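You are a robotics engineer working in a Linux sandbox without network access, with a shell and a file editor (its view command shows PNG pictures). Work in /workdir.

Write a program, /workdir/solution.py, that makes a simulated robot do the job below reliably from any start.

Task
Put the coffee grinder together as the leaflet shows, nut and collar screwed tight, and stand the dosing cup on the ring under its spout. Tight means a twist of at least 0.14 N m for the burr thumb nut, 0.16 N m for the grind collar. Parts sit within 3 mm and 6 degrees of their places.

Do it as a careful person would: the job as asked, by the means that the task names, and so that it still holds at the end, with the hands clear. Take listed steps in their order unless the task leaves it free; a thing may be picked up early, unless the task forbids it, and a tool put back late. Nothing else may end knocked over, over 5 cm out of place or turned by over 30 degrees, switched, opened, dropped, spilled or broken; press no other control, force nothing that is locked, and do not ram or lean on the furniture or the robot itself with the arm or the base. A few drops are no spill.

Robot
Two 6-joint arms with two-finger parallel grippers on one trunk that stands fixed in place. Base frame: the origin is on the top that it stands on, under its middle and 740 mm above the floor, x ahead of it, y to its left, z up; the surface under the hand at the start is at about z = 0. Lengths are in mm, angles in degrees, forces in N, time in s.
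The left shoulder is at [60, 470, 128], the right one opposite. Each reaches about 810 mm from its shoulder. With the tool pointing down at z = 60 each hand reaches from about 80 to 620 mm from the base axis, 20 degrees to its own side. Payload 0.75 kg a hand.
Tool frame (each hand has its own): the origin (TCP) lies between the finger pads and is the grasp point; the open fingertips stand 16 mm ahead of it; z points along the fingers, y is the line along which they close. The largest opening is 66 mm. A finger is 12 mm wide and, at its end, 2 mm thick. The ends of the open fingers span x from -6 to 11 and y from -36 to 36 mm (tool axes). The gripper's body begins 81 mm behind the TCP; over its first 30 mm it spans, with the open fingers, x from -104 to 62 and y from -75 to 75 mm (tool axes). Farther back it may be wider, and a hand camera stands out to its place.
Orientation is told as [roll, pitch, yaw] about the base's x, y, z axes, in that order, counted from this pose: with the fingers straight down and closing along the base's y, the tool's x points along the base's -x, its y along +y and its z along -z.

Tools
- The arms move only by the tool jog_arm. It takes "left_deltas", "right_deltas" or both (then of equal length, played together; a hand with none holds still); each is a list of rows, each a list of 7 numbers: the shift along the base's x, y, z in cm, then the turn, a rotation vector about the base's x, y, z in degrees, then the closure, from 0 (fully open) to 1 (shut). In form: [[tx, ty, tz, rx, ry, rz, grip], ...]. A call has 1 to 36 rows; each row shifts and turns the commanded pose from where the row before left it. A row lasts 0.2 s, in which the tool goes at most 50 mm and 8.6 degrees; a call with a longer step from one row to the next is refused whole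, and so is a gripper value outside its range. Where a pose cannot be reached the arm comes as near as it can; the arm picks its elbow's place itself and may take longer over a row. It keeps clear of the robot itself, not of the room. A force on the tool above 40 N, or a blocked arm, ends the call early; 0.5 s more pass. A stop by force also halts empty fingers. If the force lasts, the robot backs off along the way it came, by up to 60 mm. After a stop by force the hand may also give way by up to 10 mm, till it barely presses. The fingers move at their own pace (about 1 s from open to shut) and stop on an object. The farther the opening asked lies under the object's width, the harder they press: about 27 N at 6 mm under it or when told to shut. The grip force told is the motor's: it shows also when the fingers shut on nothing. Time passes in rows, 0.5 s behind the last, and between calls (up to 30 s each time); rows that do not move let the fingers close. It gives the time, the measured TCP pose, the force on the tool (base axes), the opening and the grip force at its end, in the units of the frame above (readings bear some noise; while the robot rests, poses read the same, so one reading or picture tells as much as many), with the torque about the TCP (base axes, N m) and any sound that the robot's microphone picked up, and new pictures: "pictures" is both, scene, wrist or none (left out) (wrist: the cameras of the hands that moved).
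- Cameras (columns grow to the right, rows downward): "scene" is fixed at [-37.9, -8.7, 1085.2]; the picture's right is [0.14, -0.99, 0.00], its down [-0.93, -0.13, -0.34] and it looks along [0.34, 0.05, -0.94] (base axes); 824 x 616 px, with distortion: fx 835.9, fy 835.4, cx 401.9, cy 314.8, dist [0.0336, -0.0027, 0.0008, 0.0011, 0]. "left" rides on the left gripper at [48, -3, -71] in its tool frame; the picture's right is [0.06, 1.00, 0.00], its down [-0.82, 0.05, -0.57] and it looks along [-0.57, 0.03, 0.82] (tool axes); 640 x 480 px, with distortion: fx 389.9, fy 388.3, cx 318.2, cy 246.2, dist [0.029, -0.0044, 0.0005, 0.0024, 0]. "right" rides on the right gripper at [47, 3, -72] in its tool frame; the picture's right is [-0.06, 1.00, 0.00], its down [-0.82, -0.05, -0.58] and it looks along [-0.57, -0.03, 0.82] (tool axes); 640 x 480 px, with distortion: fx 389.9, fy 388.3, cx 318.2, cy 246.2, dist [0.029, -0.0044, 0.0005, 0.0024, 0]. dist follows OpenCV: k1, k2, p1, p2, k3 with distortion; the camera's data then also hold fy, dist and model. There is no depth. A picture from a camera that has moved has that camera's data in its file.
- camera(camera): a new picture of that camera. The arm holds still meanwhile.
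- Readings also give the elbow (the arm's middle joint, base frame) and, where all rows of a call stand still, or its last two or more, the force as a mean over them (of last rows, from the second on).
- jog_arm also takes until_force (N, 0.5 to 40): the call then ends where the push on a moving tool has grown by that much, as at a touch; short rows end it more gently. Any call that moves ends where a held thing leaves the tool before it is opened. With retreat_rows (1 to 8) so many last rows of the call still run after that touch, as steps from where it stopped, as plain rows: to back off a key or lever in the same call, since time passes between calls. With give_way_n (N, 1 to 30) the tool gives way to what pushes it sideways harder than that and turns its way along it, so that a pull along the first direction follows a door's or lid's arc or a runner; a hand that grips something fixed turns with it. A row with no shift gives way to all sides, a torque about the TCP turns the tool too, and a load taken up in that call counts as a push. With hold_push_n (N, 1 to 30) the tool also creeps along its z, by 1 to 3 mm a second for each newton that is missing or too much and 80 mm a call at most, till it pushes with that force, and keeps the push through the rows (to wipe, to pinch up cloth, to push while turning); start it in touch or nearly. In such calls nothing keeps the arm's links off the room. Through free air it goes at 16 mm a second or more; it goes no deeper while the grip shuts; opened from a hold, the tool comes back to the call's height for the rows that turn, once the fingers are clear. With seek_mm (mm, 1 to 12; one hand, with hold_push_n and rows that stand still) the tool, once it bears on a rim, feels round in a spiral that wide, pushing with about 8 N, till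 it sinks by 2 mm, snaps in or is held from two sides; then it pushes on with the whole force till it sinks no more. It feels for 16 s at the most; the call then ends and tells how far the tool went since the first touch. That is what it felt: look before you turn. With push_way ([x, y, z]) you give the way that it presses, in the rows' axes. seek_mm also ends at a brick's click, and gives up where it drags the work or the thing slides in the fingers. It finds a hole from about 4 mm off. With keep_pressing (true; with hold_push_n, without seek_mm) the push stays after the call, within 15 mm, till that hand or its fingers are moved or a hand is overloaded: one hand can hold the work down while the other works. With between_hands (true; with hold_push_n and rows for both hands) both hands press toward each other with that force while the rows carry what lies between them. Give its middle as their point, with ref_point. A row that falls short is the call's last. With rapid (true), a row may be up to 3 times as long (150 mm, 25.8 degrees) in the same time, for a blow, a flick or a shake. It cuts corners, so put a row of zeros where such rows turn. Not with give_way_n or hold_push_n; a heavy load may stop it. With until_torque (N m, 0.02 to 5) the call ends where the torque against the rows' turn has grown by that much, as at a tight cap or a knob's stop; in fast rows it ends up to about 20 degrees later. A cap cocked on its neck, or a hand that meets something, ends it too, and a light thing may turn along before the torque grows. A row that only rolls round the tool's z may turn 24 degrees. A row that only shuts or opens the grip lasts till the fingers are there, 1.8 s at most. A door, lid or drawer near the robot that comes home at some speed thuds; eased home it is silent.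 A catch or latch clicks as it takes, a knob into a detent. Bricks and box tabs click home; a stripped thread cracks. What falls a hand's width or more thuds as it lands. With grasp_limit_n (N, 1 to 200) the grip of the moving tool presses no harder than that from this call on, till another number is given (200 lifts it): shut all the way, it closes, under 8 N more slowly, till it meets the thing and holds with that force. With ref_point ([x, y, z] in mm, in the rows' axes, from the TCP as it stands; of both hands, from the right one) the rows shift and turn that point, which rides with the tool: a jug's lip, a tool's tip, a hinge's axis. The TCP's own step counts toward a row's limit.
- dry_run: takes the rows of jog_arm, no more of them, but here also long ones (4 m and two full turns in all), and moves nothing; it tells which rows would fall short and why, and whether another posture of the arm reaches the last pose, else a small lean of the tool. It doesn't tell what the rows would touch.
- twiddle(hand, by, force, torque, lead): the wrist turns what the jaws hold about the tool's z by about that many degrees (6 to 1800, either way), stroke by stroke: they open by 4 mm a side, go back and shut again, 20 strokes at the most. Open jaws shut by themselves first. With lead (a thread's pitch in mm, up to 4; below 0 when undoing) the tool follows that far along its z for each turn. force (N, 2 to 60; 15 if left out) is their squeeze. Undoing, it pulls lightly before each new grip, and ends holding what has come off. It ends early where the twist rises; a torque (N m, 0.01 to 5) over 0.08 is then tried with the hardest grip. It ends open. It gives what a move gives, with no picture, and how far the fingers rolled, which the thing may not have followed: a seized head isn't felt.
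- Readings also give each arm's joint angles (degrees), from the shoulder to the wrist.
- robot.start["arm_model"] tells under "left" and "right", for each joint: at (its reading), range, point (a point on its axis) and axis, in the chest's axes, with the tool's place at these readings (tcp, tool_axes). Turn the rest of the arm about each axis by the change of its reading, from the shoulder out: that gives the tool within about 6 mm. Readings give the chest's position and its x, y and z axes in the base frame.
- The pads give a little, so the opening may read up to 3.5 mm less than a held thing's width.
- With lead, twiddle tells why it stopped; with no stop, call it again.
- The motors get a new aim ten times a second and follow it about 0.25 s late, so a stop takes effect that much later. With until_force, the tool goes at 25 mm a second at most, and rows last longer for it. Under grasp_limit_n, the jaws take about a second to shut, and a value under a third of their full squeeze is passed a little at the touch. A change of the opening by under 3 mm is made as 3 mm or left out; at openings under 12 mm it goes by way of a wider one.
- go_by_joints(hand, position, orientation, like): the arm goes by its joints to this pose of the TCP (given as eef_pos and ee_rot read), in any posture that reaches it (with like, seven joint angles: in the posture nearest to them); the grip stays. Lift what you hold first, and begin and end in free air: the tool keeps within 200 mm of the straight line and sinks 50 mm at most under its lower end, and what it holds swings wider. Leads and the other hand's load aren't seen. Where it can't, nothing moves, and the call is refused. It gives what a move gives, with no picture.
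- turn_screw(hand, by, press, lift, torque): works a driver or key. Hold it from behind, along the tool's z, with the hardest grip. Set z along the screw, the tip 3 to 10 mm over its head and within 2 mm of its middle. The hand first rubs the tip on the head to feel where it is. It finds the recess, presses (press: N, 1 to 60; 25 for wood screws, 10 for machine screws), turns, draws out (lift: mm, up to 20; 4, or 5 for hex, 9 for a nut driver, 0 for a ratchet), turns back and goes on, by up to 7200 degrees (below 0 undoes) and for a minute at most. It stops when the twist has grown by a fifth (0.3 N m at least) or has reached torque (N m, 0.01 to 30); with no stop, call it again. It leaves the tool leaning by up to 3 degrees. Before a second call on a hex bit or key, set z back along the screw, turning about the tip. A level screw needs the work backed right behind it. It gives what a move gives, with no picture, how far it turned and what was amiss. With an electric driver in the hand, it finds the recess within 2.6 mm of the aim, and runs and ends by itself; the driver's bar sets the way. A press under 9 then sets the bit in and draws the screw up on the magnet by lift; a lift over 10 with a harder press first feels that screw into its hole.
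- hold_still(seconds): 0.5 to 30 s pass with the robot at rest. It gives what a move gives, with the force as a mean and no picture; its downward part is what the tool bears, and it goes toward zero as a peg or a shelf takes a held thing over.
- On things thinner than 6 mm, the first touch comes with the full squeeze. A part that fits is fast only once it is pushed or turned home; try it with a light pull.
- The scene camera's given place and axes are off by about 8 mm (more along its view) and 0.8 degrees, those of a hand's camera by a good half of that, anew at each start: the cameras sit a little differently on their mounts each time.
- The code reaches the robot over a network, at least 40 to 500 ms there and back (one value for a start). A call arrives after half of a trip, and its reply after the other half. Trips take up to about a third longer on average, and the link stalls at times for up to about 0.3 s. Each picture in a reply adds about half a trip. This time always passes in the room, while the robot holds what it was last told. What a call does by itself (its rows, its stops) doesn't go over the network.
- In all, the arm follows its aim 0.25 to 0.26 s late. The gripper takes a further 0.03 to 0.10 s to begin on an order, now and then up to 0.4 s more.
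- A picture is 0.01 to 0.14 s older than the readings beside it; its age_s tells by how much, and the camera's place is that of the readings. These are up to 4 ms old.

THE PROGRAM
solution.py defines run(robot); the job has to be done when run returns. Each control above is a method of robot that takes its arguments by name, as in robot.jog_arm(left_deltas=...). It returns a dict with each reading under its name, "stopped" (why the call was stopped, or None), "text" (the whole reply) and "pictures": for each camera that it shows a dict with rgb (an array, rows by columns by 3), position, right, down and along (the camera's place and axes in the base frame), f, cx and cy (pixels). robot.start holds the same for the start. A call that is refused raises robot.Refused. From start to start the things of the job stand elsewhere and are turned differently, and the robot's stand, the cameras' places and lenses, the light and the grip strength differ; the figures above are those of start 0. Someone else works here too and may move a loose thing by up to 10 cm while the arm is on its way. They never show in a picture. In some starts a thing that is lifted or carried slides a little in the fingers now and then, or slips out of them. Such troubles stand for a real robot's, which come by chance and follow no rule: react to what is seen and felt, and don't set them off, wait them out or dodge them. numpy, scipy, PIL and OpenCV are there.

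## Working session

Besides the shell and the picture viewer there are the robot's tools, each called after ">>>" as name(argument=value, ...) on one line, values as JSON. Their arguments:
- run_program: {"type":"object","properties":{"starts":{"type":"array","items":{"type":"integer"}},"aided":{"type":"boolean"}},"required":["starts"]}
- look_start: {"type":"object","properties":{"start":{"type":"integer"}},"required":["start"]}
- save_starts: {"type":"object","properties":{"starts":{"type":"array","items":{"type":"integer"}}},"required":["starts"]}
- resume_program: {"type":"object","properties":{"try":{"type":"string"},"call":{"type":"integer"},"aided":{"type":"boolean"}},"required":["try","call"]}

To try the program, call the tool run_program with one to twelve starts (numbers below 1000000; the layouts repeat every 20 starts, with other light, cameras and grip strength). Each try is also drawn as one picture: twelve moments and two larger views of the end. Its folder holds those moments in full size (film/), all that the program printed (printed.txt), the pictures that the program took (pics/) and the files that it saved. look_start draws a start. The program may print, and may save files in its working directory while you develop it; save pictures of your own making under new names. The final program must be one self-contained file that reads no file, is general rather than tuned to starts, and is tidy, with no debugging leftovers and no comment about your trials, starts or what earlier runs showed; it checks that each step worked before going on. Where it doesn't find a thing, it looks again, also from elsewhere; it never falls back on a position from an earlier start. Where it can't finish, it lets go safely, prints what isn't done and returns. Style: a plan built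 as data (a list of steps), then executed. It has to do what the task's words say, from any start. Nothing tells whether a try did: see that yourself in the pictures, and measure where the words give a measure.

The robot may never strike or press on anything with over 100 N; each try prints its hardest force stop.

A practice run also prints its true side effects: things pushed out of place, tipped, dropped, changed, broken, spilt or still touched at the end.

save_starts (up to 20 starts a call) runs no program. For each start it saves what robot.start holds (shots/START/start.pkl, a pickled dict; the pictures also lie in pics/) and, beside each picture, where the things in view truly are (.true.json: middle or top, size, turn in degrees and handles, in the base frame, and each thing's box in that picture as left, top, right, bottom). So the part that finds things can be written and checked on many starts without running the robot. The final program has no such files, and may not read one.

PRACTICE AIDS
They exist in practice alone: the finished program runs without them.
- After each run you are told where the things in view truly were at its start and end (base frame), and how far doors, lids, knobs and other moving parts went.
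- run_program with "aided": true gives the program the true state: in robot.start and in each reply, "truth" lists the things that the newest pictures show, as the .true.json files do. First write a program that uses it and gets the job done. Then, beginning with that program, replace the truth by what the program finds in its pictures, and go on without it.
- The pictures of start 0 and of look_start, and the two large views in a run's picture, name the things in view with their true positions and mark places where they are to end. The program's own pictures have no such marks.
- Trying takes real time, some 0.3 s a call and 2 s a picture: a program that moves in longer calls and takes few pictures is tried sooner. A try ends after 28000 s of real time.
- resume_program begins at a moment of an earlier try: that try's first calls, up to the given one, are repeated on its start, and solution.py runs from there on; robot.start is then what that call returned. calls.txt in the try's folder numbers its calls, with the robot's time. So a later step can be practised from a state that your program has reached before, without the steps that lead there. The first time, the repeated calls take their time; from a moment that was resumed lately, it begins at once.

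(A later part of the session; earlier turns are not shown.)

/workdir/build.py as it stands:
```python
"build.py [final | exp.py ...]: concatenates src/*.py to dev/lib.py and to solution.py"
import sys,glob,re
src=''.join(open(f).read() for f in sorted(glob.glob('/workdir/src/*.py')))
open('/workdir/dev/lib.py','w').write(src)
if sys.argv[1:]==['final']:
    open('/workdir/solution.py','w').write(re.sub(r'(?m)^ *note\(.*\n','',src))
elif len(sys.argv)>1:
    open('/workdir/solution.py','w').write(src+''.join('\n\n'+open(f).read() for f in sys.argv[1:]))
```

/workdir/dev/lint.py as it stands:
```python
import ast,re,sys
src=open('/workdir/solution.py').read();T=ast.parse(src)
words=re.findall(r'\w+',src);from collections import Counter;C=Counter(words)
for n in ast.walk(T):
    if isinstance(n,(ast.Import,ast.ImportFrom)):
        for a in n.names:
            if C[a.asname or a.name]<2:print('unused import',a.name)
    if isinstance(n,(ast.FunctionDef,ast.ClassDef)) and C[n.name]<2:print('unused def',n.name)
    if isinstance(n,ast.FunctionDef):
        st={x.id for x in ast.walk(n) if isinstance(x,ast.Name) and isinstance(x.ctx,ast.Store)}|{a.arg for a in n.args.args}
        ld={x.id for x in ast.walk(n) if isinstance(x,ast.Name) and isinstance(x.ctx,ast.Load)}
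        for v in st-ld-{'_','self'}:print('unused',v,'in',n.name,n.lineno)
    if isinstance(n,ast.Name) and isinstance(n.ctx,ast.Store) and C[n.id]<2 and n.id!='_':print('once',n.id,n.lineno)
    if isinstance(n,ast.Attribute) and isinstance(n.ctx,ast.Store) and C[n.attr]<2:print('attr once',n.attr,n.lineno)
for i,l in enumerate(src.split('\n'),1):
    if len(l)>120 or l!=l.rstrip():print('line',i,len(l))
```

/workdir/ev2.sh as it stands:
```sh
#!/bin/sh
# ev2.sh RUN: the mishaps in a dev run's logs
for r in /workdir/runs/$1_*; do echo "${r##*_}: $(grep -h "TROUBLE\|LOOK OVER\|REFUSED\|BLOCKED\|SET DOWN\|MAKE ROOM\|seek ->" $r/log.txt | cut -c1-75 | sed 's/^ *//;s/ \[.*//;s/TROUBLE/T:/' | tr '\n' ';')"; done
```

>>> run_program(starts=[221,222,224,227,229,231,232,233,234,235,236,239], aided=true)

```text
start 221: the program ran to its end; ended at 1622 s after 1058 calls; force stops 0; side effects: none; picture: runs/051_start221/film.png
truly, at the start (base frame, mm): coffee grinder middle [305.0, -6.0, 85.0], turned -28.0 degrees; burr spring middle [294.0, 322.0, 13.0], turned -25.0 degrees; burr spring middle [272.0, 194.0, 13.0], turned -6.0 degrees; burr spring middle [136.0, 216.0, 13.0], turned 62.0 degrees; cone burr middle [161.0, 25.0, 17.0], turned -107.0 degrees; ring burr middle [52.0, 301.0, 15.0], turned 162.0 degrees; bean hopper middle [313.0, -330.0, 34.0], turned 167.0 degrees; hopper lid middle [258.0, -241.0, 14.0], turned -22.0 degrees; dosing cup middle [130.0, -288.0, 29.0], turned -30.0 degrees; burr thumb nut middle [384.0, 170.0, 8.0], turned 177.0 degrees; grind collar middle [498.0, -146.0, 26.0], turned -133.0 degrees; spring block middle [320.0, 225.0, 8.0], turned -90.0 degrees; grinder leaflet middle [551.0, 272.0, 133.0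], turned -86.0 degrees
truly, at the end (base frame, mm): coffee grinder middle [305.0, -6.0, 85.0], turned -28.0 degrees; bean hopper middle [319.0, 18.0, 211.0], turned -155.0 degrees; hopper lid middle [319.0, 18.0, 252.0], turned 81.0 degrees; dosing cup middle [274.0, -63.0, 39.0], turned 75.0 degrees; grind collar middle [319.0, 18.0, 163.0], turned -85.0 degrees; spring block middle [320.0, 225.0, 8.0], turned -90.0 degrees; grinder leaflet middle [551.0, 272.0, 133.0], turned -86.0 degrees
done

start 222: the program ran to its end; ended at 1965 s after 1043 calls; force stops 0; side effects: none; picture: runs/051_start222/film.png
truly, at the start (base frame, mm): coffee grinder middle [280.0, 3.0, 85.0], turned -84.0 degrees; burr spring middle [400.0, 246.0, 13.0], turned -124.0 degrees; burr spring middle [247.0, 252.0, 13.0], turned -135.0 degrees; burr spring middle [483.0, -44.0, 13.0], turned 105.0 degrees; cone burr middle [382.0, 175.0, 17.0], turned 143.0 degrees; ring burr middle [224.0, 177.0, 15.0], turned 127.0 degrees; bean hopper middle [180.0, -170.0, 34.0], turned 78.0 degrees; hopper lid middle [41.0, -290.0, 14.0], turned -1.0 degrees; dosing cup middle [78.0, -93.0, 29.0], turned -10.0 degrees; burr thumb nut middle [278.0, 465.0, 8.0], turned 140.0 degrees; grind collar middle [285.0, -370.0, 26.0], turned -22.0 degrees; spring block middle [320.0, 225.0, 8.0], turned -90.0 degrees; grinder leaflet middle [547.0, 327.0, 133.0], turned -91.0 degrees
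truly, at the end (base frame, mm): coffee grinder middle [280.0, 2.0, 85.0], turned -84.0 degrees; bean hopper middle [308.0, 5.0, 211.0], turned 76.0 degrees; hopper lid middle [308.0, 4.0, 252.0], turned 77.0 degrees; dosing cup middle [215.0, -5.0, 39.0], turned -85.0 degrees; grind collar middle [308.0, 5.0, 163.0], turned 44.0 degrees; spring block middle [320.0, 225.0, 8.0], turned -90.0 degrees; grinder leaflet middle [547.0, 327.0, 133.0], turned -91.0 degrees
done

start 224: the program ran to its end; ended at 2187 s after 1146 calls; force stops 0; side effects: none; picture: runs/051_start224/film.png
truly, at the start (base frame, mm): coffee grinder middle [201.0, 65.0, 85.0], turned 179.0 degrees; burr spring middle [-5.0, 256.0, 13.0], turned -105.0 degrees; burr spring middle [61.0, 224.0, 13.0], turned 119.0 degrees; burr spring middle [157.0, 210.0, 13.0], turned 74.0 degrees; cone burr middle [213.0, -146.0, 17.0], turned 89.0 degrees; ring burr middle [224.0, 423.0, 15.0], turned 59.0 degrees; bean hopper middle [284.0, -333.0, 34.0], turned 44.0 degrees; hopper lid middle [115.0, -217.0, 14.0], turned -100.0 degrees; dosing cup middle [123.0, -122.0, 29.0], turned 113.0 degrees; burr thumb nut middle [181.0, 354.0, 8.0], turned -63.0 degrees; grind collar middle [385.0, -203.0, 26.0], turned 163.0 degrees; grinder leaflet middle [494.0, 249.0, 133.0], turned -84.0 degrees; spring block middle [270.0, 275.0, 8.0], turned -90.0 degrees
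truly, at the end (base frame, mm): coffee grinder middle [201.0, 66.0, 85.0], turned 179.0 degrees; bean hopper middle [201.0, 38.0, 211.0], turned 88.0 degrees; hopper lid middle [202.0, 38.0, 252.0], turned -105.0 degrees; dosing cup middle [203.0, 131.0, 39.0], turned 69.0 degrees; grind collar middle [201.0, 38.0, 163.0], turned -135.0 degrees; spring block middle [270.0, 275.0, 8.0], turned -90.0 degrees; grinder leaflet middle [494.0, 249.0, 133.0], turned -84.0 degrees
done

start 227: the program ran to its end; ended at 2160 s after 1202 calls; force stops 0; side effects: none; picture: runs/051_start227/film.png
truly, at the start (base frame, mm): coffee grinder middle [236.0, 122.0, 85.0], turned -83.0 degrees; burr spring middle [351.0, 1.0, 13.0], turned 18.0 degrees; burr spring middle [263.0, 412.0, 13.0], turned -123.0 degrees; burr spring middle [74.0, 186.0, 13.0], turned 146.0 degrees; cone burr middle [403.0, 187.0, 17.0], turned -166.0 degrees; ring burr middle [255.0, 509.0, 15.0], turned 93.0 degrees; bean hopper middle [296.0, -283.0, 34.0], turned -1.0 degrees; hopper lid middle [390.0, -142.0, 14.0], turned 74.0 degrees; dosing cup middle [459.0, 21.0, 29.0], turned 126.0 degrees; burr thumb nut middle [232.0, 294.0, 8.0], turned 71.0 degrees; grind collar middle [274.0, -130.0, 26.0], turned -81.0 degrees; spring block middle [320.0, 325.0, 8.0], turned -90.0 degrees; grinder leaflet middle [555.0, 370.0, 133.0], turned -91.0 degrees
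truly, at the end (base frame, mm): coffee grinder middle [238.0, 131.0, 85.0], turned -87.0 degrees; bean hopper middle [267.0, 132.0, 211.0], turned -42.0 degrees; hopper lid middle [266.0, 132.0, 252.0], turned 38.0 degrees; dosing cup middle [174.0, 127.0, 39.0], turned 107.0 degrees; grind collar middle [266.0, 132.0, 163.0], turned -67.0 degrees; spring block middle [320.0, 325.0, 8.0], turned -90.0 degrees; grinder leaflet middle [555.0, 370.0, 133.0], turned -91.0 degrees
done

start 229: the program ran to its end; ended at 2057 s after 1272 calls; force stops 0; side effects: none; picture: runs/051_start229/film.png
truly, at the start (base frame, mm): coffee grinder middle [235.0, -11.0, 85.0], turned 95.0 degrees; burr spring middle [112.0, 265.0, 13.0], turned 3.0 degrees; burr spring middle [265.0, 233.0, 13.0], turned 158.0 degrees; burr spring middle [188.0, 134.0, 13.0], turned 52.0 degrees; cone burr middle [331.0, 399.0, 17.0], turned 170.0 degrees; ring burr middle [237.0, 317.0, 15.0], turned 59.0 degrees; bean hopper middle [233.0, -412.0, 34.0], turned 39.0 degrees; hopper lid middle [171.0, -186.0, 14.0], turned 61.0 degrees; dosing cup middle [-2.0, -136.0, 29.0], turned -59.0 degrees; burr thumb nut middle [243.0, 142.0, 8.0], turned 48.0 degrees; grind collar middle [318.0, -164.0, 26.0], turned -167.0 degrees; spring block middle [320.0, 225.0, 8.0], turned -90.0 degrees; grinder leaflet middle [517.0, 329.0, 133.0], turned -94.0 degrees
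truly, at the end (base frame, mm): coffee grinder middle [235.0, -10.0, 85.0], turned 95.0 degrees; bean hopper middle [208.0, -13.0, 211.0], turned 93.0 degrees; hopper lid middle [208.0, -14.0, 252.0], turned 64.0 degrees; dosing cup middle [300.0, -4.0, 39.0], turned -5.0 degrees; grind collar middle [208.0, -13.0, 163.0], turned -138.0 degrees; spring block middle [320.0, 225.0, 8.0], turned -90.0 degrees; grinder leaflet middle [517.0, 329.0, 133.0], turned -94.0 degrees
done

start 231: the program ran to its end; ended at 1729 s after 1116 calls; force stops 0; side effects: none; picture: runs/051_start231/film.png
truly, at the start (base frame, mm): coffee grinder middle [325.0, 117.0, 85.0], turned 92.0 degrees; burr spring middle [180.0, 73.0, 13.0], turned 104.0 degrees; burr spring middle [297.0, 227.0, 13.0], turned 58.0 degrees; burr spring middle [447.0, 217.0, 13.0], turned -178.0 degrees; cone burr middle [193.0, 280.0, 17.0], turned 106.0 degrees; ring burr middle [290.0, 296.0, 15.0], turned 128.0 degrees; bean hopper middle [444.0, -182.0, 34.0], turned -28.0 degrees; hopper lid middle [503.0, 40.0, 14.0], turned -49.0 degrees; dosing cup middle [170.0, -30.0, 29.0], turned -53.0 degrees; burr thumb nut middle [59.0, 298.0, 8.0], turned 11.0 degrees; grind collar middle [330.0, -195.0, 26.0], turned 98.0 degrees; spring block middle [370.0, 275.0, 8.0], turned -90.0 degrees; grinder leaflet middle [606.0, 360.0, 133.0], turned -92.0 degrees
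truly, at the end (base frame, mm): coffee grinder middle [325.0, 116.0, 85.0], turned 92.0 degrees; bean hopper middle [298.0, 115.0, 211.0], turned 59.0 degrees; hopper lid middle [298.0, 115.0, 252.0], turned -39.0 degrees; dosing cup middle [391.0, 119.0, 39.0], turned 180.0 degrees; grind collar middle [297.0, 115.0, 163.0], turned 116.0 degrees; spring block middle [370.0, 275.0, 8.0], turned -90.0 degrees; grinder leaflet middle [606.0, 360.0, 133.0], turned -92.0 degrees
done

start 232: the program ran to its end; ended at 1725 s after 1116 calls; force stops 0; side effects: none; picture: runs/051_start232/film.png
truly, at the start (base frame, mm): coffee grinder middle [232.0, 35.0, 85.0], turned -90.0 degrees; burr spring middle [384.0, 141.0, 13.0], turned -1.0 degrees; burr spring middle [428.0, 269.0, 13.0], turned -61.0 degrees; burr spring middle [415.0, 374.0, 13.0], turned -26.0 degrees; cone burr middle [67.0, 40.0, 17.0], turned 175.0 degrees; ring burr middle [217.0, 256.0, 15.0], turned 62.0 degrees; bean hopper middle [169.0, -86.0, 34.0], turned 112.0 degrees; hopper lid middle [476.0, 7.0, 14.0], turned -7.0 degrees; dosing cup middle [251.0, -265.0, 29.0], turned 35.0 degrees; burr thumb nut middle [39.0, 147.0, 8.0], turned 78.0 degrees; grind collar middle [444.0, -263.0, 26.0], turned -76.0 degrees; spring block middle [320.0, 275.0, 8.0], turned -90.0 degrees; grinder leaflet middle [554.0, 324.0, 133.0], turned -92.0 degrees
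truly, at the end (base frame, mm): coffee grinder middle [232.0, 35.0, 85.0], turned -90.0 degrees; bean hopper middle [259.0, 36.0, 211.0], turned 140.0 degrees; hopper lid middle [259.0, 36.0, 252.0], turned -33.0 degrees; dosing cup middle [168.0, 36.0, 39.0], turned -17.0 degrees; grind collar middle [260.0, 36.0, 163.0], turned 5.0 degrees; spring block middle [320.0, 275.0, 8.0], turned -90.0 degrees; grinder leaflet middle [554.0, 324.0, 133.0], turned -92.0 degrees
done

start 233: the program ran to its end; ended at 2279 s after 1270 calls; force stops 0; side effects: none; picture: runs/051_start233/film.png
truly, at the start (base frame, mm): coffee grinder middle [502.0, -21.0, 85.0], turned 72.0 degrees; burr spring middle [326.0, 189.0, 13.0], turned -24.0 degrees; burr spring middle [236.0, 234.0, 13.0], turned -171.0 degrees; burr spring middle [254.0, 299.0, 13.0], turned -171.0 degrees; cone burr middle [434.0, 367.0, 17.0], turned 132.0 degrees; ring burr middle [266.0, 133.0, 15.0], turned 13.0 degrees; bean hopper middle [453.0, -193.0, 34.0], turned -118.0 degrees; hopper lid middle [423.0, -311.0, 14.0], turned -2.0 degrees; dosing cup middle [279.0, -88.0, 29.0], turned 111.0 degrees; burr thumb nut middle [352.0, 4.0, 8.0], turned 164.0 degrees; grind collar middle [197.0, -239.0, 26.0], turned -62.0 degrees; spring block middle [420.0, 225.0, 8.0], turned -90.0 degrees; grinder leaflet middle [650.0, 307.0, 133.0], turned -94.0 degrees
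truly, at the end (base frame, mm): coffee grinder middle [503.0, -30.0, 85.0], turned 67.0 degrees; bean hopper middle [478.0, -19.0, 211.0], turned -64.0 degrees; hopper lid middle [478.0, -18.0, 252.0], turned -56.0 degrees; dosing cup middle [563.0, -55.0, 39.0], turned -125.0 degrees; grind collar middle [478.0, -19.0, 163.0], turned -130.0 degrees; spring block middle [420.0, 225.0, 8.0], turned -90.0 degrees
done

start 234: the program ran to its end; ended at 2052 s after 1158 calls; force stops 0; side effects: none; picture: runs/051_start234/film.png
truly, at the start (base frame, mm): coffee grinder middle [488.0, -73.0, 85.0], turned 130.0 degrees; burr spring middle [293.0, 129.0, 13.0], turned -112.0 degrees; burr spring middle [501.0, 285.0, 13.0], turned -179.0 degrees; burr spring middle [350.0, 194.0, 13.0], turned 152.0 degrees; cone burr middle [511.0, 359.0, 17.0], turned 179.0 degrees; ring burr middle [132.0, 289.0, 15.0], turned 175.0 degrees; bean hopper middle [486.0, -375.0, 34.0], turned -147.0 degrees; hopper lid middle [537.0, -248.0, 14.0], turned -136.0 degrees; dosing cup middle [130.0, -211.0, 29.0], turned 93.0 degrees; burr thumb nut middle [259.0, 50.0, 8.0], turned -161.0 degrees; grind collar middle [198.0, -90.0, 26.0], turned -165.0 degrees; spring block middle [420.0, 225.0, 8.0], turned -90.0 degrees; grinder leaflet middle [648.0, 343.0, 133.0], turned -92.0 degrees
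truly, at the end (base frame, mm): coffee grinder middle [488.0, -73.0, 85.0], turned 130.0 degrees; bean hopper middle [466.0, -91.0, 211.0], turned -117.0 degrees; hopper lid middle [465.0, -91.0, 252.0], turned -121.0 degrees; dosing cup middle [537.0, -31.0, 39.0], turned 112.0 degrees; grind collar middle [466.0, -91.0, 163.0], turned -160.0 degrees; spring block middle [420.0, 225.0, 8.0], turned -90.0 degrees
done

start 235: the program ran to its end; ended at 1670 s after 1117 calls; force stops 0; side effects: none; picture: runs/051_start235/film.png
truly, at the start (base frame, mm): coffee grinder middle [241.0, -151.0, 85.0], turned -75.0 degrees; burr spring middle [314.0, 224.0, 13.0], turned -35.0 degrees; burr spring middle [342.0, 125.0, 13.0], turned 92.0 degrees; burr spring middle [356.0, 284.0, 13.0], turned -156.0 degrees; cone burr middle [170.0, 169.0, 17.0], turned 113.0 degrees; ring burr middle [458.0, 37.0, 15.0], turned -68.0 degrees; bean hopper middle [462.0, -235.0, 34.0], turned 96.0 degrees; hopper lid middle [230.0, -304.0, 14.0], turned -173.0 degrees; dosing cup middle [427.0, -135.0, 29.0], turned -180.0 degrees; burr thumb nut middle [351.0, 1.0, 8.0], turned 79.0 degrees; grind collar middle [335.0, -365.0, 26.0], turned -19.0 degrees; spring block middle [420.0, 175.0, 8.0], turned -90.0 degrees; grinder leaflet middle [579.0, 310.0, 133.0], turned -91.0 degrees
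truly, at the end (base frame, mm): coffee grinder middle [241.0, -151.0, 85.0], turned -75.0 degrees; bean hopper middle [268.0, -144.0, 211.0], turned 124.0 degrees; hopper lid middle [268.0, -144.0, 252.0], turned -163.0 degrees; dosing cup middle [179.0, -167.0, 39.0], turned 64.0 degrees; grind collar middle [268.0, -144.0, 163.0], turned 26.0 degrees; grinder leaflet middle [579.0, 310.0, 133.0], turned -91.0 degrees; spring block middle [420.0, 175.0, 8.0], turned -90.0 degrees
done

start 236: the program ran to its end; ended at 1770 s after 1183 calls; force stops 0; side effects: none; picture: runs/051_start236/film.png
truly, at the start (base frame, mm): coffee grinder middle [219.0, 111.0, 85.0], turned -18.0 degrees; burr spring middle [400.0, -85.0, 13.0], turned 1.0 degrees; burr spring middle [385.0, 198.0, 13.0], turned -22.0 degrees; burr spring middle [493.0, 114.0, 13.0], turned -2.0 degrees; cone burr middle [243.0, -110.0, 17.0], turned -8.0 degrees; ring burr middle [394.0, 362.0, 15.0], turned 177.0 degrees; bean hopper middle [120.0, -278.0, 34.0], turned -48.0 degrees; hopper lid middle [633.0, -78.0, 14.0], turned 100.0 degrees; dosing cup middle [419.0, -151.0, 29.0], turned 102.0 degrees; burr thumb nut middle [453.0, 14.0, 8.0], turned 44.0 degrees; grind collar middle [395.0, -283.0, 26.0], turned 30.0 degrees; spring block middle [420.0, 225.0, 8.0], turned -90.0 degrees; grinder leaflet middle [584.0, 385.0, 133.0], turned -97.0 degrees
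truly, at the end (base frame, mm): coffee grinder middle [212.0, 114.0, 85.0], turned -24.0 degrees; bean hopper middle [223.0, 139.0, 211.0], turned 72.0 degrees; hopper lid middle [223.0, 139.0, 252.0], turned 165.0 degrees; dosing cup middle [186.0, 55.0, 39.0], turned 134.0 degrees; grind collar middle [224.0, 139.0, 163.0], turned 159.0 degrees; spring block middle [420.0, 225.0, 8.0], turned -90.0 degrees; grinder leaflet middle [584.0, 385.0, 133.0], turned -97.0 degrees
done

start 239: the program ran to its end; ended at 2101 s after 1239 calls; force stops 0; side effects: none; picture: runs/051_start239/film.png
truly, at the start (base frame, mm): coffee grinder middle [282.0, 87.0, 85.0], turned -85.0 degrees; burr spring middle [345.0, 356.0, 13.0], turned -30.0 degrees; burr spring middle [418.0, 136.0, 13.0], turned 121.0 degrees; burr spring middle [423.0, 92.0, 13.0], turned 87.0 degrees; cone burr middle [242.0, 415.0, 17.0], turned 30.0 degrees; ring burr middle [315.0, 272.0, 15.0], turned 82.0 degrees; bean hopper middle [501.0, -270.0, 34.0], turned -131.0 degrees; hopper lid middle [356.0, -147.0, 14.0], turned -33.0 degrees; dosing cup middle [242.0, -89.0, 29.0], turned 118.0 degrees; burr thumb nut middle [495.0, 185.0, 8.0], turned -71.0 degrees; grind collar middle [492.0, -70.0, 26.0], turned -176.0 degrees; spring block middle [420.0, 275.0, 8.0], turned -90.0 degrees
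truly, at the end (base frame, mm): coffee grinder middle [282.0, 86.0, 85.0], turned -85.0 degrees; bean hopper middle [309.0, 88.0, 211.0], turned -150.0 degrees; hopper lid middle [309.0, 87.0, 252.0], turned -84.0 degrees; dosing cup middle [216.0, 79.0, 39.0], turned 60.0 degrees; grind collar middle [310.0, 88.0, 163.0], turned -63.0 degrees; spring block middle [420.0, 275.0, 8.0], turned -90.0 degrees
done
```

```bash
cd /workdir && ./ev2.sh 051; cat solution.py; for r in runs/051_*; do echo -n "${r##*_} "; grep -h "confirm .* True" $r/log.txt | sed 's/.*confirm //;s/ True.*inG true / /;s/ est.*tilt / t/;s/ yaw.*//' | tr -s ' ' | tr '\n' ';' | cut -c1-330; echo; done
```

```text
start221: SET DOWN hopper;
start222: 
start224: T: the cone burr is not where it was ;T: things have been moved near the hopper ;
start227: T: the right arm stopped: stopped in row 8 (right hand): the held thin;
start229: T: things have been moved near the spring 1 ;T: things have been moved near the spring 1 ;T: things have been moved near the ring burr ;T: things have been moved near the ring burr ;T: the cup does not stand in the middle of the ring ;
start231: 
start232: 
start233: 
start234: BLOCKED;
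start235: 
start236: T: the right hand does not get to the spot ;
start239: T: the collar is not where it was ;
import sys
sys.path.insert(0, "/workdir/dev")
from cur51 import run
start221 spring 1 [ 0.9 23.5 146. ] t0;spring 2 [-21. -12. 146.] t0;spring 3 [ 21.1 -12.3 146. ] t0;cone burr [ 1.1 -0.2 144. ] t0;thumb nut [ 1.1 -0.2 168. ] t0;ring burr [ 1.1 -0.2 154. ] t0;collar [ 1.1 -0.2 163. ] t0;hopper [ 1.1 -0.2 211. ] t0;lid [ 1.1 -0.2 252. ] t0;

start222 spring 1 [ 0.5 24.2 146. ] t0;spring 2 [-20.4 -11.8 146. ] t0;spring 3 [ 20.8 -12.1 146. ] t0;cone burr [ -0.1 0.2 144. ] t0;thumb nut [ -0.1 0.2 168. ] t0;ring burr [ 0.9 0.1 154. ] t0;collar [ -0.1 0.2 163. ] t0;hopper [ -0.1 0.2 211. ] t0;lid [ 0.9 0.1 252. ] t0;

start224 spring 1 [ 0.1 23. 146. ] t0;spring 2 [-21.3 -12.4 146. ] t0;spring 3 [ 20.7 -12.6 146. ] t0;cone burr [ -0.5 -0. 144. ] t0;thumb nut [ -0.5 -0. 168. ] t0;ring burr [ -0.5 -0. 154. ] t0;collar [ -0.5 -0. 163. ] t0;hopper [ -0.5 -0. 211. ] t0;lid [ -1.5 -0. 252. ] t0;

start227 spring 1 [ 0.4 24.3 146. ] t0;spring 2 [-21.2 -12.3 146. ] t0;spring 3 [ 21.2 -11.5 146. ] t0;cone burr [ 0.4 0.2 144. ] t0;thumb nut [ 0.4 0.2 168. ] t0;ring burr [ 0.4 0.2 154. ] t0;collar [ 0.5 0. 163. ] t0;hopper [ 0.5 0. 211. ] t0;lid [ 0.5 0. 252. ] t0;

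start229 spring 1 [ -0.5 23.2 146. ] t0;spring 2 [-20.8 -13.1 146. ] t0;spring 3 [ 20.5 -11.7 146. ] t0;cone burr [ 0.4 0.1 144. ] t0;thumb nut [ 0.4 -0.9 168. ] t0;ring burr [ 0.4 -0.9 154. ] t0;collar [ -0.6 -0.8 163. ] t0;hopper [ -1.6 -0.8 211. ] t0;lid [ -1.6 -0.8 252. ] t0;

start231 spring 1 [ -0.2 24. 146. ] t0;spring 2 [-21.5 -13.2 146. ] t0;spring 3 [ 20.5 -12.7 146. ] t0;cone burr [ -0.1 -1. 144. ] t0;thumb nut [ -0.1 -1. 168. ] t0;ring burr [ -0.1 -1. 154. ] t0;collar [ -0. 0. 163.] t0;hopper [ -0.1 -1. 211. ] t0;lid [ -0.1 -1. 252. ] t0;

start232 spring 1 [ 0. 24. 146.] t0;spring 2 [-21. -12. 146.] t0;spring 3 [ 21. -12. 146.] t0;cone burr [ -1. 0. 144.] t0;thumb nut [ 0. 0. 168.] t0;ring burr [ 0. 0. 154.] t0;collar [ -1. 0. 163.] t0;hopper [ -1. -1. 211.] t0;lid [ -1. -1. 252.] t0;

start233 spring 1 [ -0.2 24.5 146. ] t0;spring 2 [-20.1 -11.4 146. ] t0;spring 3 [ 21. -11.7 146. ] t0;cone burr [ 0.2 0.5 144. ] t0;thumb nut [ -0.4 -0.8 168. ] t0;ring burr [ -0.7 0.2 154. ] t0;collar [ 0.4 -0.7 163. ] t0;collar [ 0.4 -0.7 163. ] t0;collar [ 0.4 -0.7 163. ] t0;hopper [ -0. 0.2 211. ] t0;lid [ 1.3 -0.3 252. ] t0;

start234 spring 1 [ -0.3 24.5 146. ] t0;spring 2 [-21.3 -11.4 146. ] t0;spring 3 [ 21.3 -11.9 146. ] t0;cone burr [ -0.3 -0.3 144. ] t0;thumb nut [ 0.4 0.4 168. ] t0;ring burr [ 0.4 0.4 154. ] t0;collar [ 0.4 0.4 163. ] t0;hopper [ -0.4 1.1 211. ] t0;lid [ 1. 1.2 252. ] t0;

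start235 spring 1 [ 0.6 24.6 146. ] t0;spring 2 [-20.6 -12.1 146. ] t0;spring 3 [ 20.9 -11.9 146. ] t0;cone burr [ -0.7 0.2 144. ] t0;thumb nut [ 0.2 -0.1 168. ] t0;ring burr [ 0.5 0.9 154. ] t0;collar [ 0.2 -0.1 163. ] t0;hopper [ 0.2 -0.1 211. ] t0;lid [ 0.2 -0.1 252. ] t0;

start236 spring 1 [ 0.1 23.5 146. ] t0;spring 2 [-19.8 -12.4 146. ] t0;spring 3 [ 20.4 -13. 146. ] t0;cone burr [ 0.5 -0.5 144. ] t0;thumb nut [ -0.3 0.5 168. ] t0;ring burr [ 0.7 0.8 154. ] t0;collar [ 0.8 -0.3 163. ] t0;hopper [ 0.4 0.6 211. ] t0;lid [ -0.1 -0.7 252. ] t0;

start239 spring 1 [ 0.5 23.2 146. ] t0;spring 2 [-20.7 -12.1 146. ] t0;spring 3 [ 20.4 -12.7 146. ] t0;cone burr [ 0.4 -0.9 144. ] t0;thumb nut [ -0.5 0.2 168. ] t0;ring burr [ -0.5 0.2 154. ] t0;collar [ 0.4 0.1 163. ] t0;hopper [ 0.4 0.1 211. ] t0;lid [ 1.4 -1. 252. ] t0;
```

```bash
cd /workdir && F='follow\|same\|track\|rises\|backing\|^ *-\?[0-9]'; grep -v "$F" runs/051_start236/log.txt | grep -B9 -A12 "TROUBLE" | cut -c1-150; echo ------; grep -v "$F" runs/051_start227/log.txt | grep -B4 -A8 "TROUBLE" | cut -c1-150; echo -----; grep -v "$F" runs/051_start234/log.txt | grep -B3 -A5 BLOCKED | cut -c1-150
```

```text
KEPT s9 call 1029 t 1518.9
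== put the hopper into the collar t 1518.9
  grasp hopper 6.88 ('right', 36, array([ 0.51, -0.31, -0.81]))
   settle 3 [ 0.58  0.1  -0.1 ]
  grip 57.0 13.2 T: est-true [-3.6 -3.3 -0.1] tilt 0 yaw -47.0
  held 57.0 T: est-true [-4.6 -2.9 -0.2] tilt 0 yaw -47.0
   settle 5 [ 0.51 -0.41 -0.5 ]
  lined up [  0.73  -0.11 195.3 ] [None, True] T: inG true [  0.4   0.6 229. ] est [  1.    0.3 229.3] tilt 1 yaw 56.0
   settle 11 [ 0.07 -0.65 -4.74]
TROUBLE the right hand does not get to the spot 
== put the hopper into the collar t 1585.7
     SLID hopper [-1.9  0.4 -0.1 -2.6] 0.23 0.12
   settle 1 [-0.12 -0.08  0.93]
  lined up [ -0.14  -0.02 196.52] [None, True] T: inG true [  0.8  -0.3 230. ] est [ -0.1   0.1 230.5] tilt 0 yaw 72.0
   settle 7 [ 0.24 -0.59 -0.49]
   press [  0.     0.   183.51] -> [  0.66  -0.25 183.24] 56.9 [0.3, 1.4, -4.7]
   press [  0.     0.   176.24] -> [  0.15  -0.76 177.6 ] 56.9 [6.6, 18.5, 6.5]
   press [  0.    0.  173.6] -> [ -1.23   1.14 177.23] 56.9 [-0.9, -2.7, 4.0]
  lowered [ -1.33   1.08 177.2 ] 0 T: inG true [ -0.5   0.2 211. ] est [ -1.    0.6 211.1] tilt 0 yaw 72.0
  confirm hopper True [-0.3   0.05  0.99] 0.11 T: inG true [  0.4   0.6 211. ] est [ -0.4   0.  211.5] tilt 0 yaw 72.0
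KEPT s10 call 1099 t 1623.3
== put the lid on the hopper t 1623.3
------
  grasp hopper 6.9 ('right', 44, array([ 0.48, -0.51, -0.72]))
   settle 2 [-0.09 -0.71 -0.42]
  grip 57.4 12.6 T: est-true [ 3.7 -1.7  0.1] tilt 0 yaw -1.0
  STOP right stopped in row 8 (right hand): the held thing left the tool; the commanded pose is now the measured one ["right joints allow a turn about
TROUBLE the right arm stopped: stopped in row 8 (right hand): the held thing left the tool; the commanded pose is now the measured one 
== put the hopper into the collar t 1825.9
  FORGET hopper [ 298.79 -285.08   97.95]
     hopper 0.56 [ 296.18 -289.22    0.  ] [0. 0. 1.] 0.97 0
     hopper 0.51 [ 300.08 -287.42   68.5 ] [ 0.  0. -1.] 0.74 0
     hopper 0.47 [ 297.83 -286.37    0.1 ] [-0.  0.  1.] 0.88 0
     hopper 0.48 [ 297.98 -286.22    0.  ] [0. 0. 1.] 0.89 0
  FOUND hopper [ 297.76 -286.07   34.01] [-0. -0.  1.] T: est-true [ 3.8 -1.1  0. ] tilt 0 yaw 0.0
  grasp hopper 7.05 ('right', 44, array([-0.29,  0.63, -0.72]))
-----
== stand the cup on the ring under the spout t 1947.6
  grasp cup 11.54 ('left', 52, array([-0.24, -0.75, -0.62]))
       moved [-0.11 -0.28  0.   -0.    0.   -0.02]
   BLOCKED [-0.93 -1.15  2.35]
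   settle 4 [-0.92 -1.15  2.25]
  grip 53.0 13.0 T: est-true [ 2.3 -2.7  0. ] tilt 0 yaw 93.0
  held 53.0 T: est-true [ 3.  -2.6  0.3] tilt 0 yaw 93.0
     SLID cup [ 0.3 -0.6 -0.2 -0.8] 0.72 -0.6
   settle 2 [-0.3   0.74 -0.54]
```

```bash
cd /workdir && ls && python3 build.py final && python3 dev/lint.py; awk 'length>120' solution.py | wc -l; grep -c 'note(' solution.py; python3 -c "import solution; print('ok')"; wc solution.py
```

```text
build.py
dev
dv.sh
ev.sh
ev2.sh
exp
exp_old
lf.sh
lg.sh
log.txt
mk.sh
pics
runs
shots
solution.py
src
src_s10
src_s11
src_s3
src_s4
src_s5
src_s6
src_s7
src_s8
src_s9
start0
unused eye in edges 250
unused eye in edges 375
0
0
ok
  2341  12801 105130 solution.py
```

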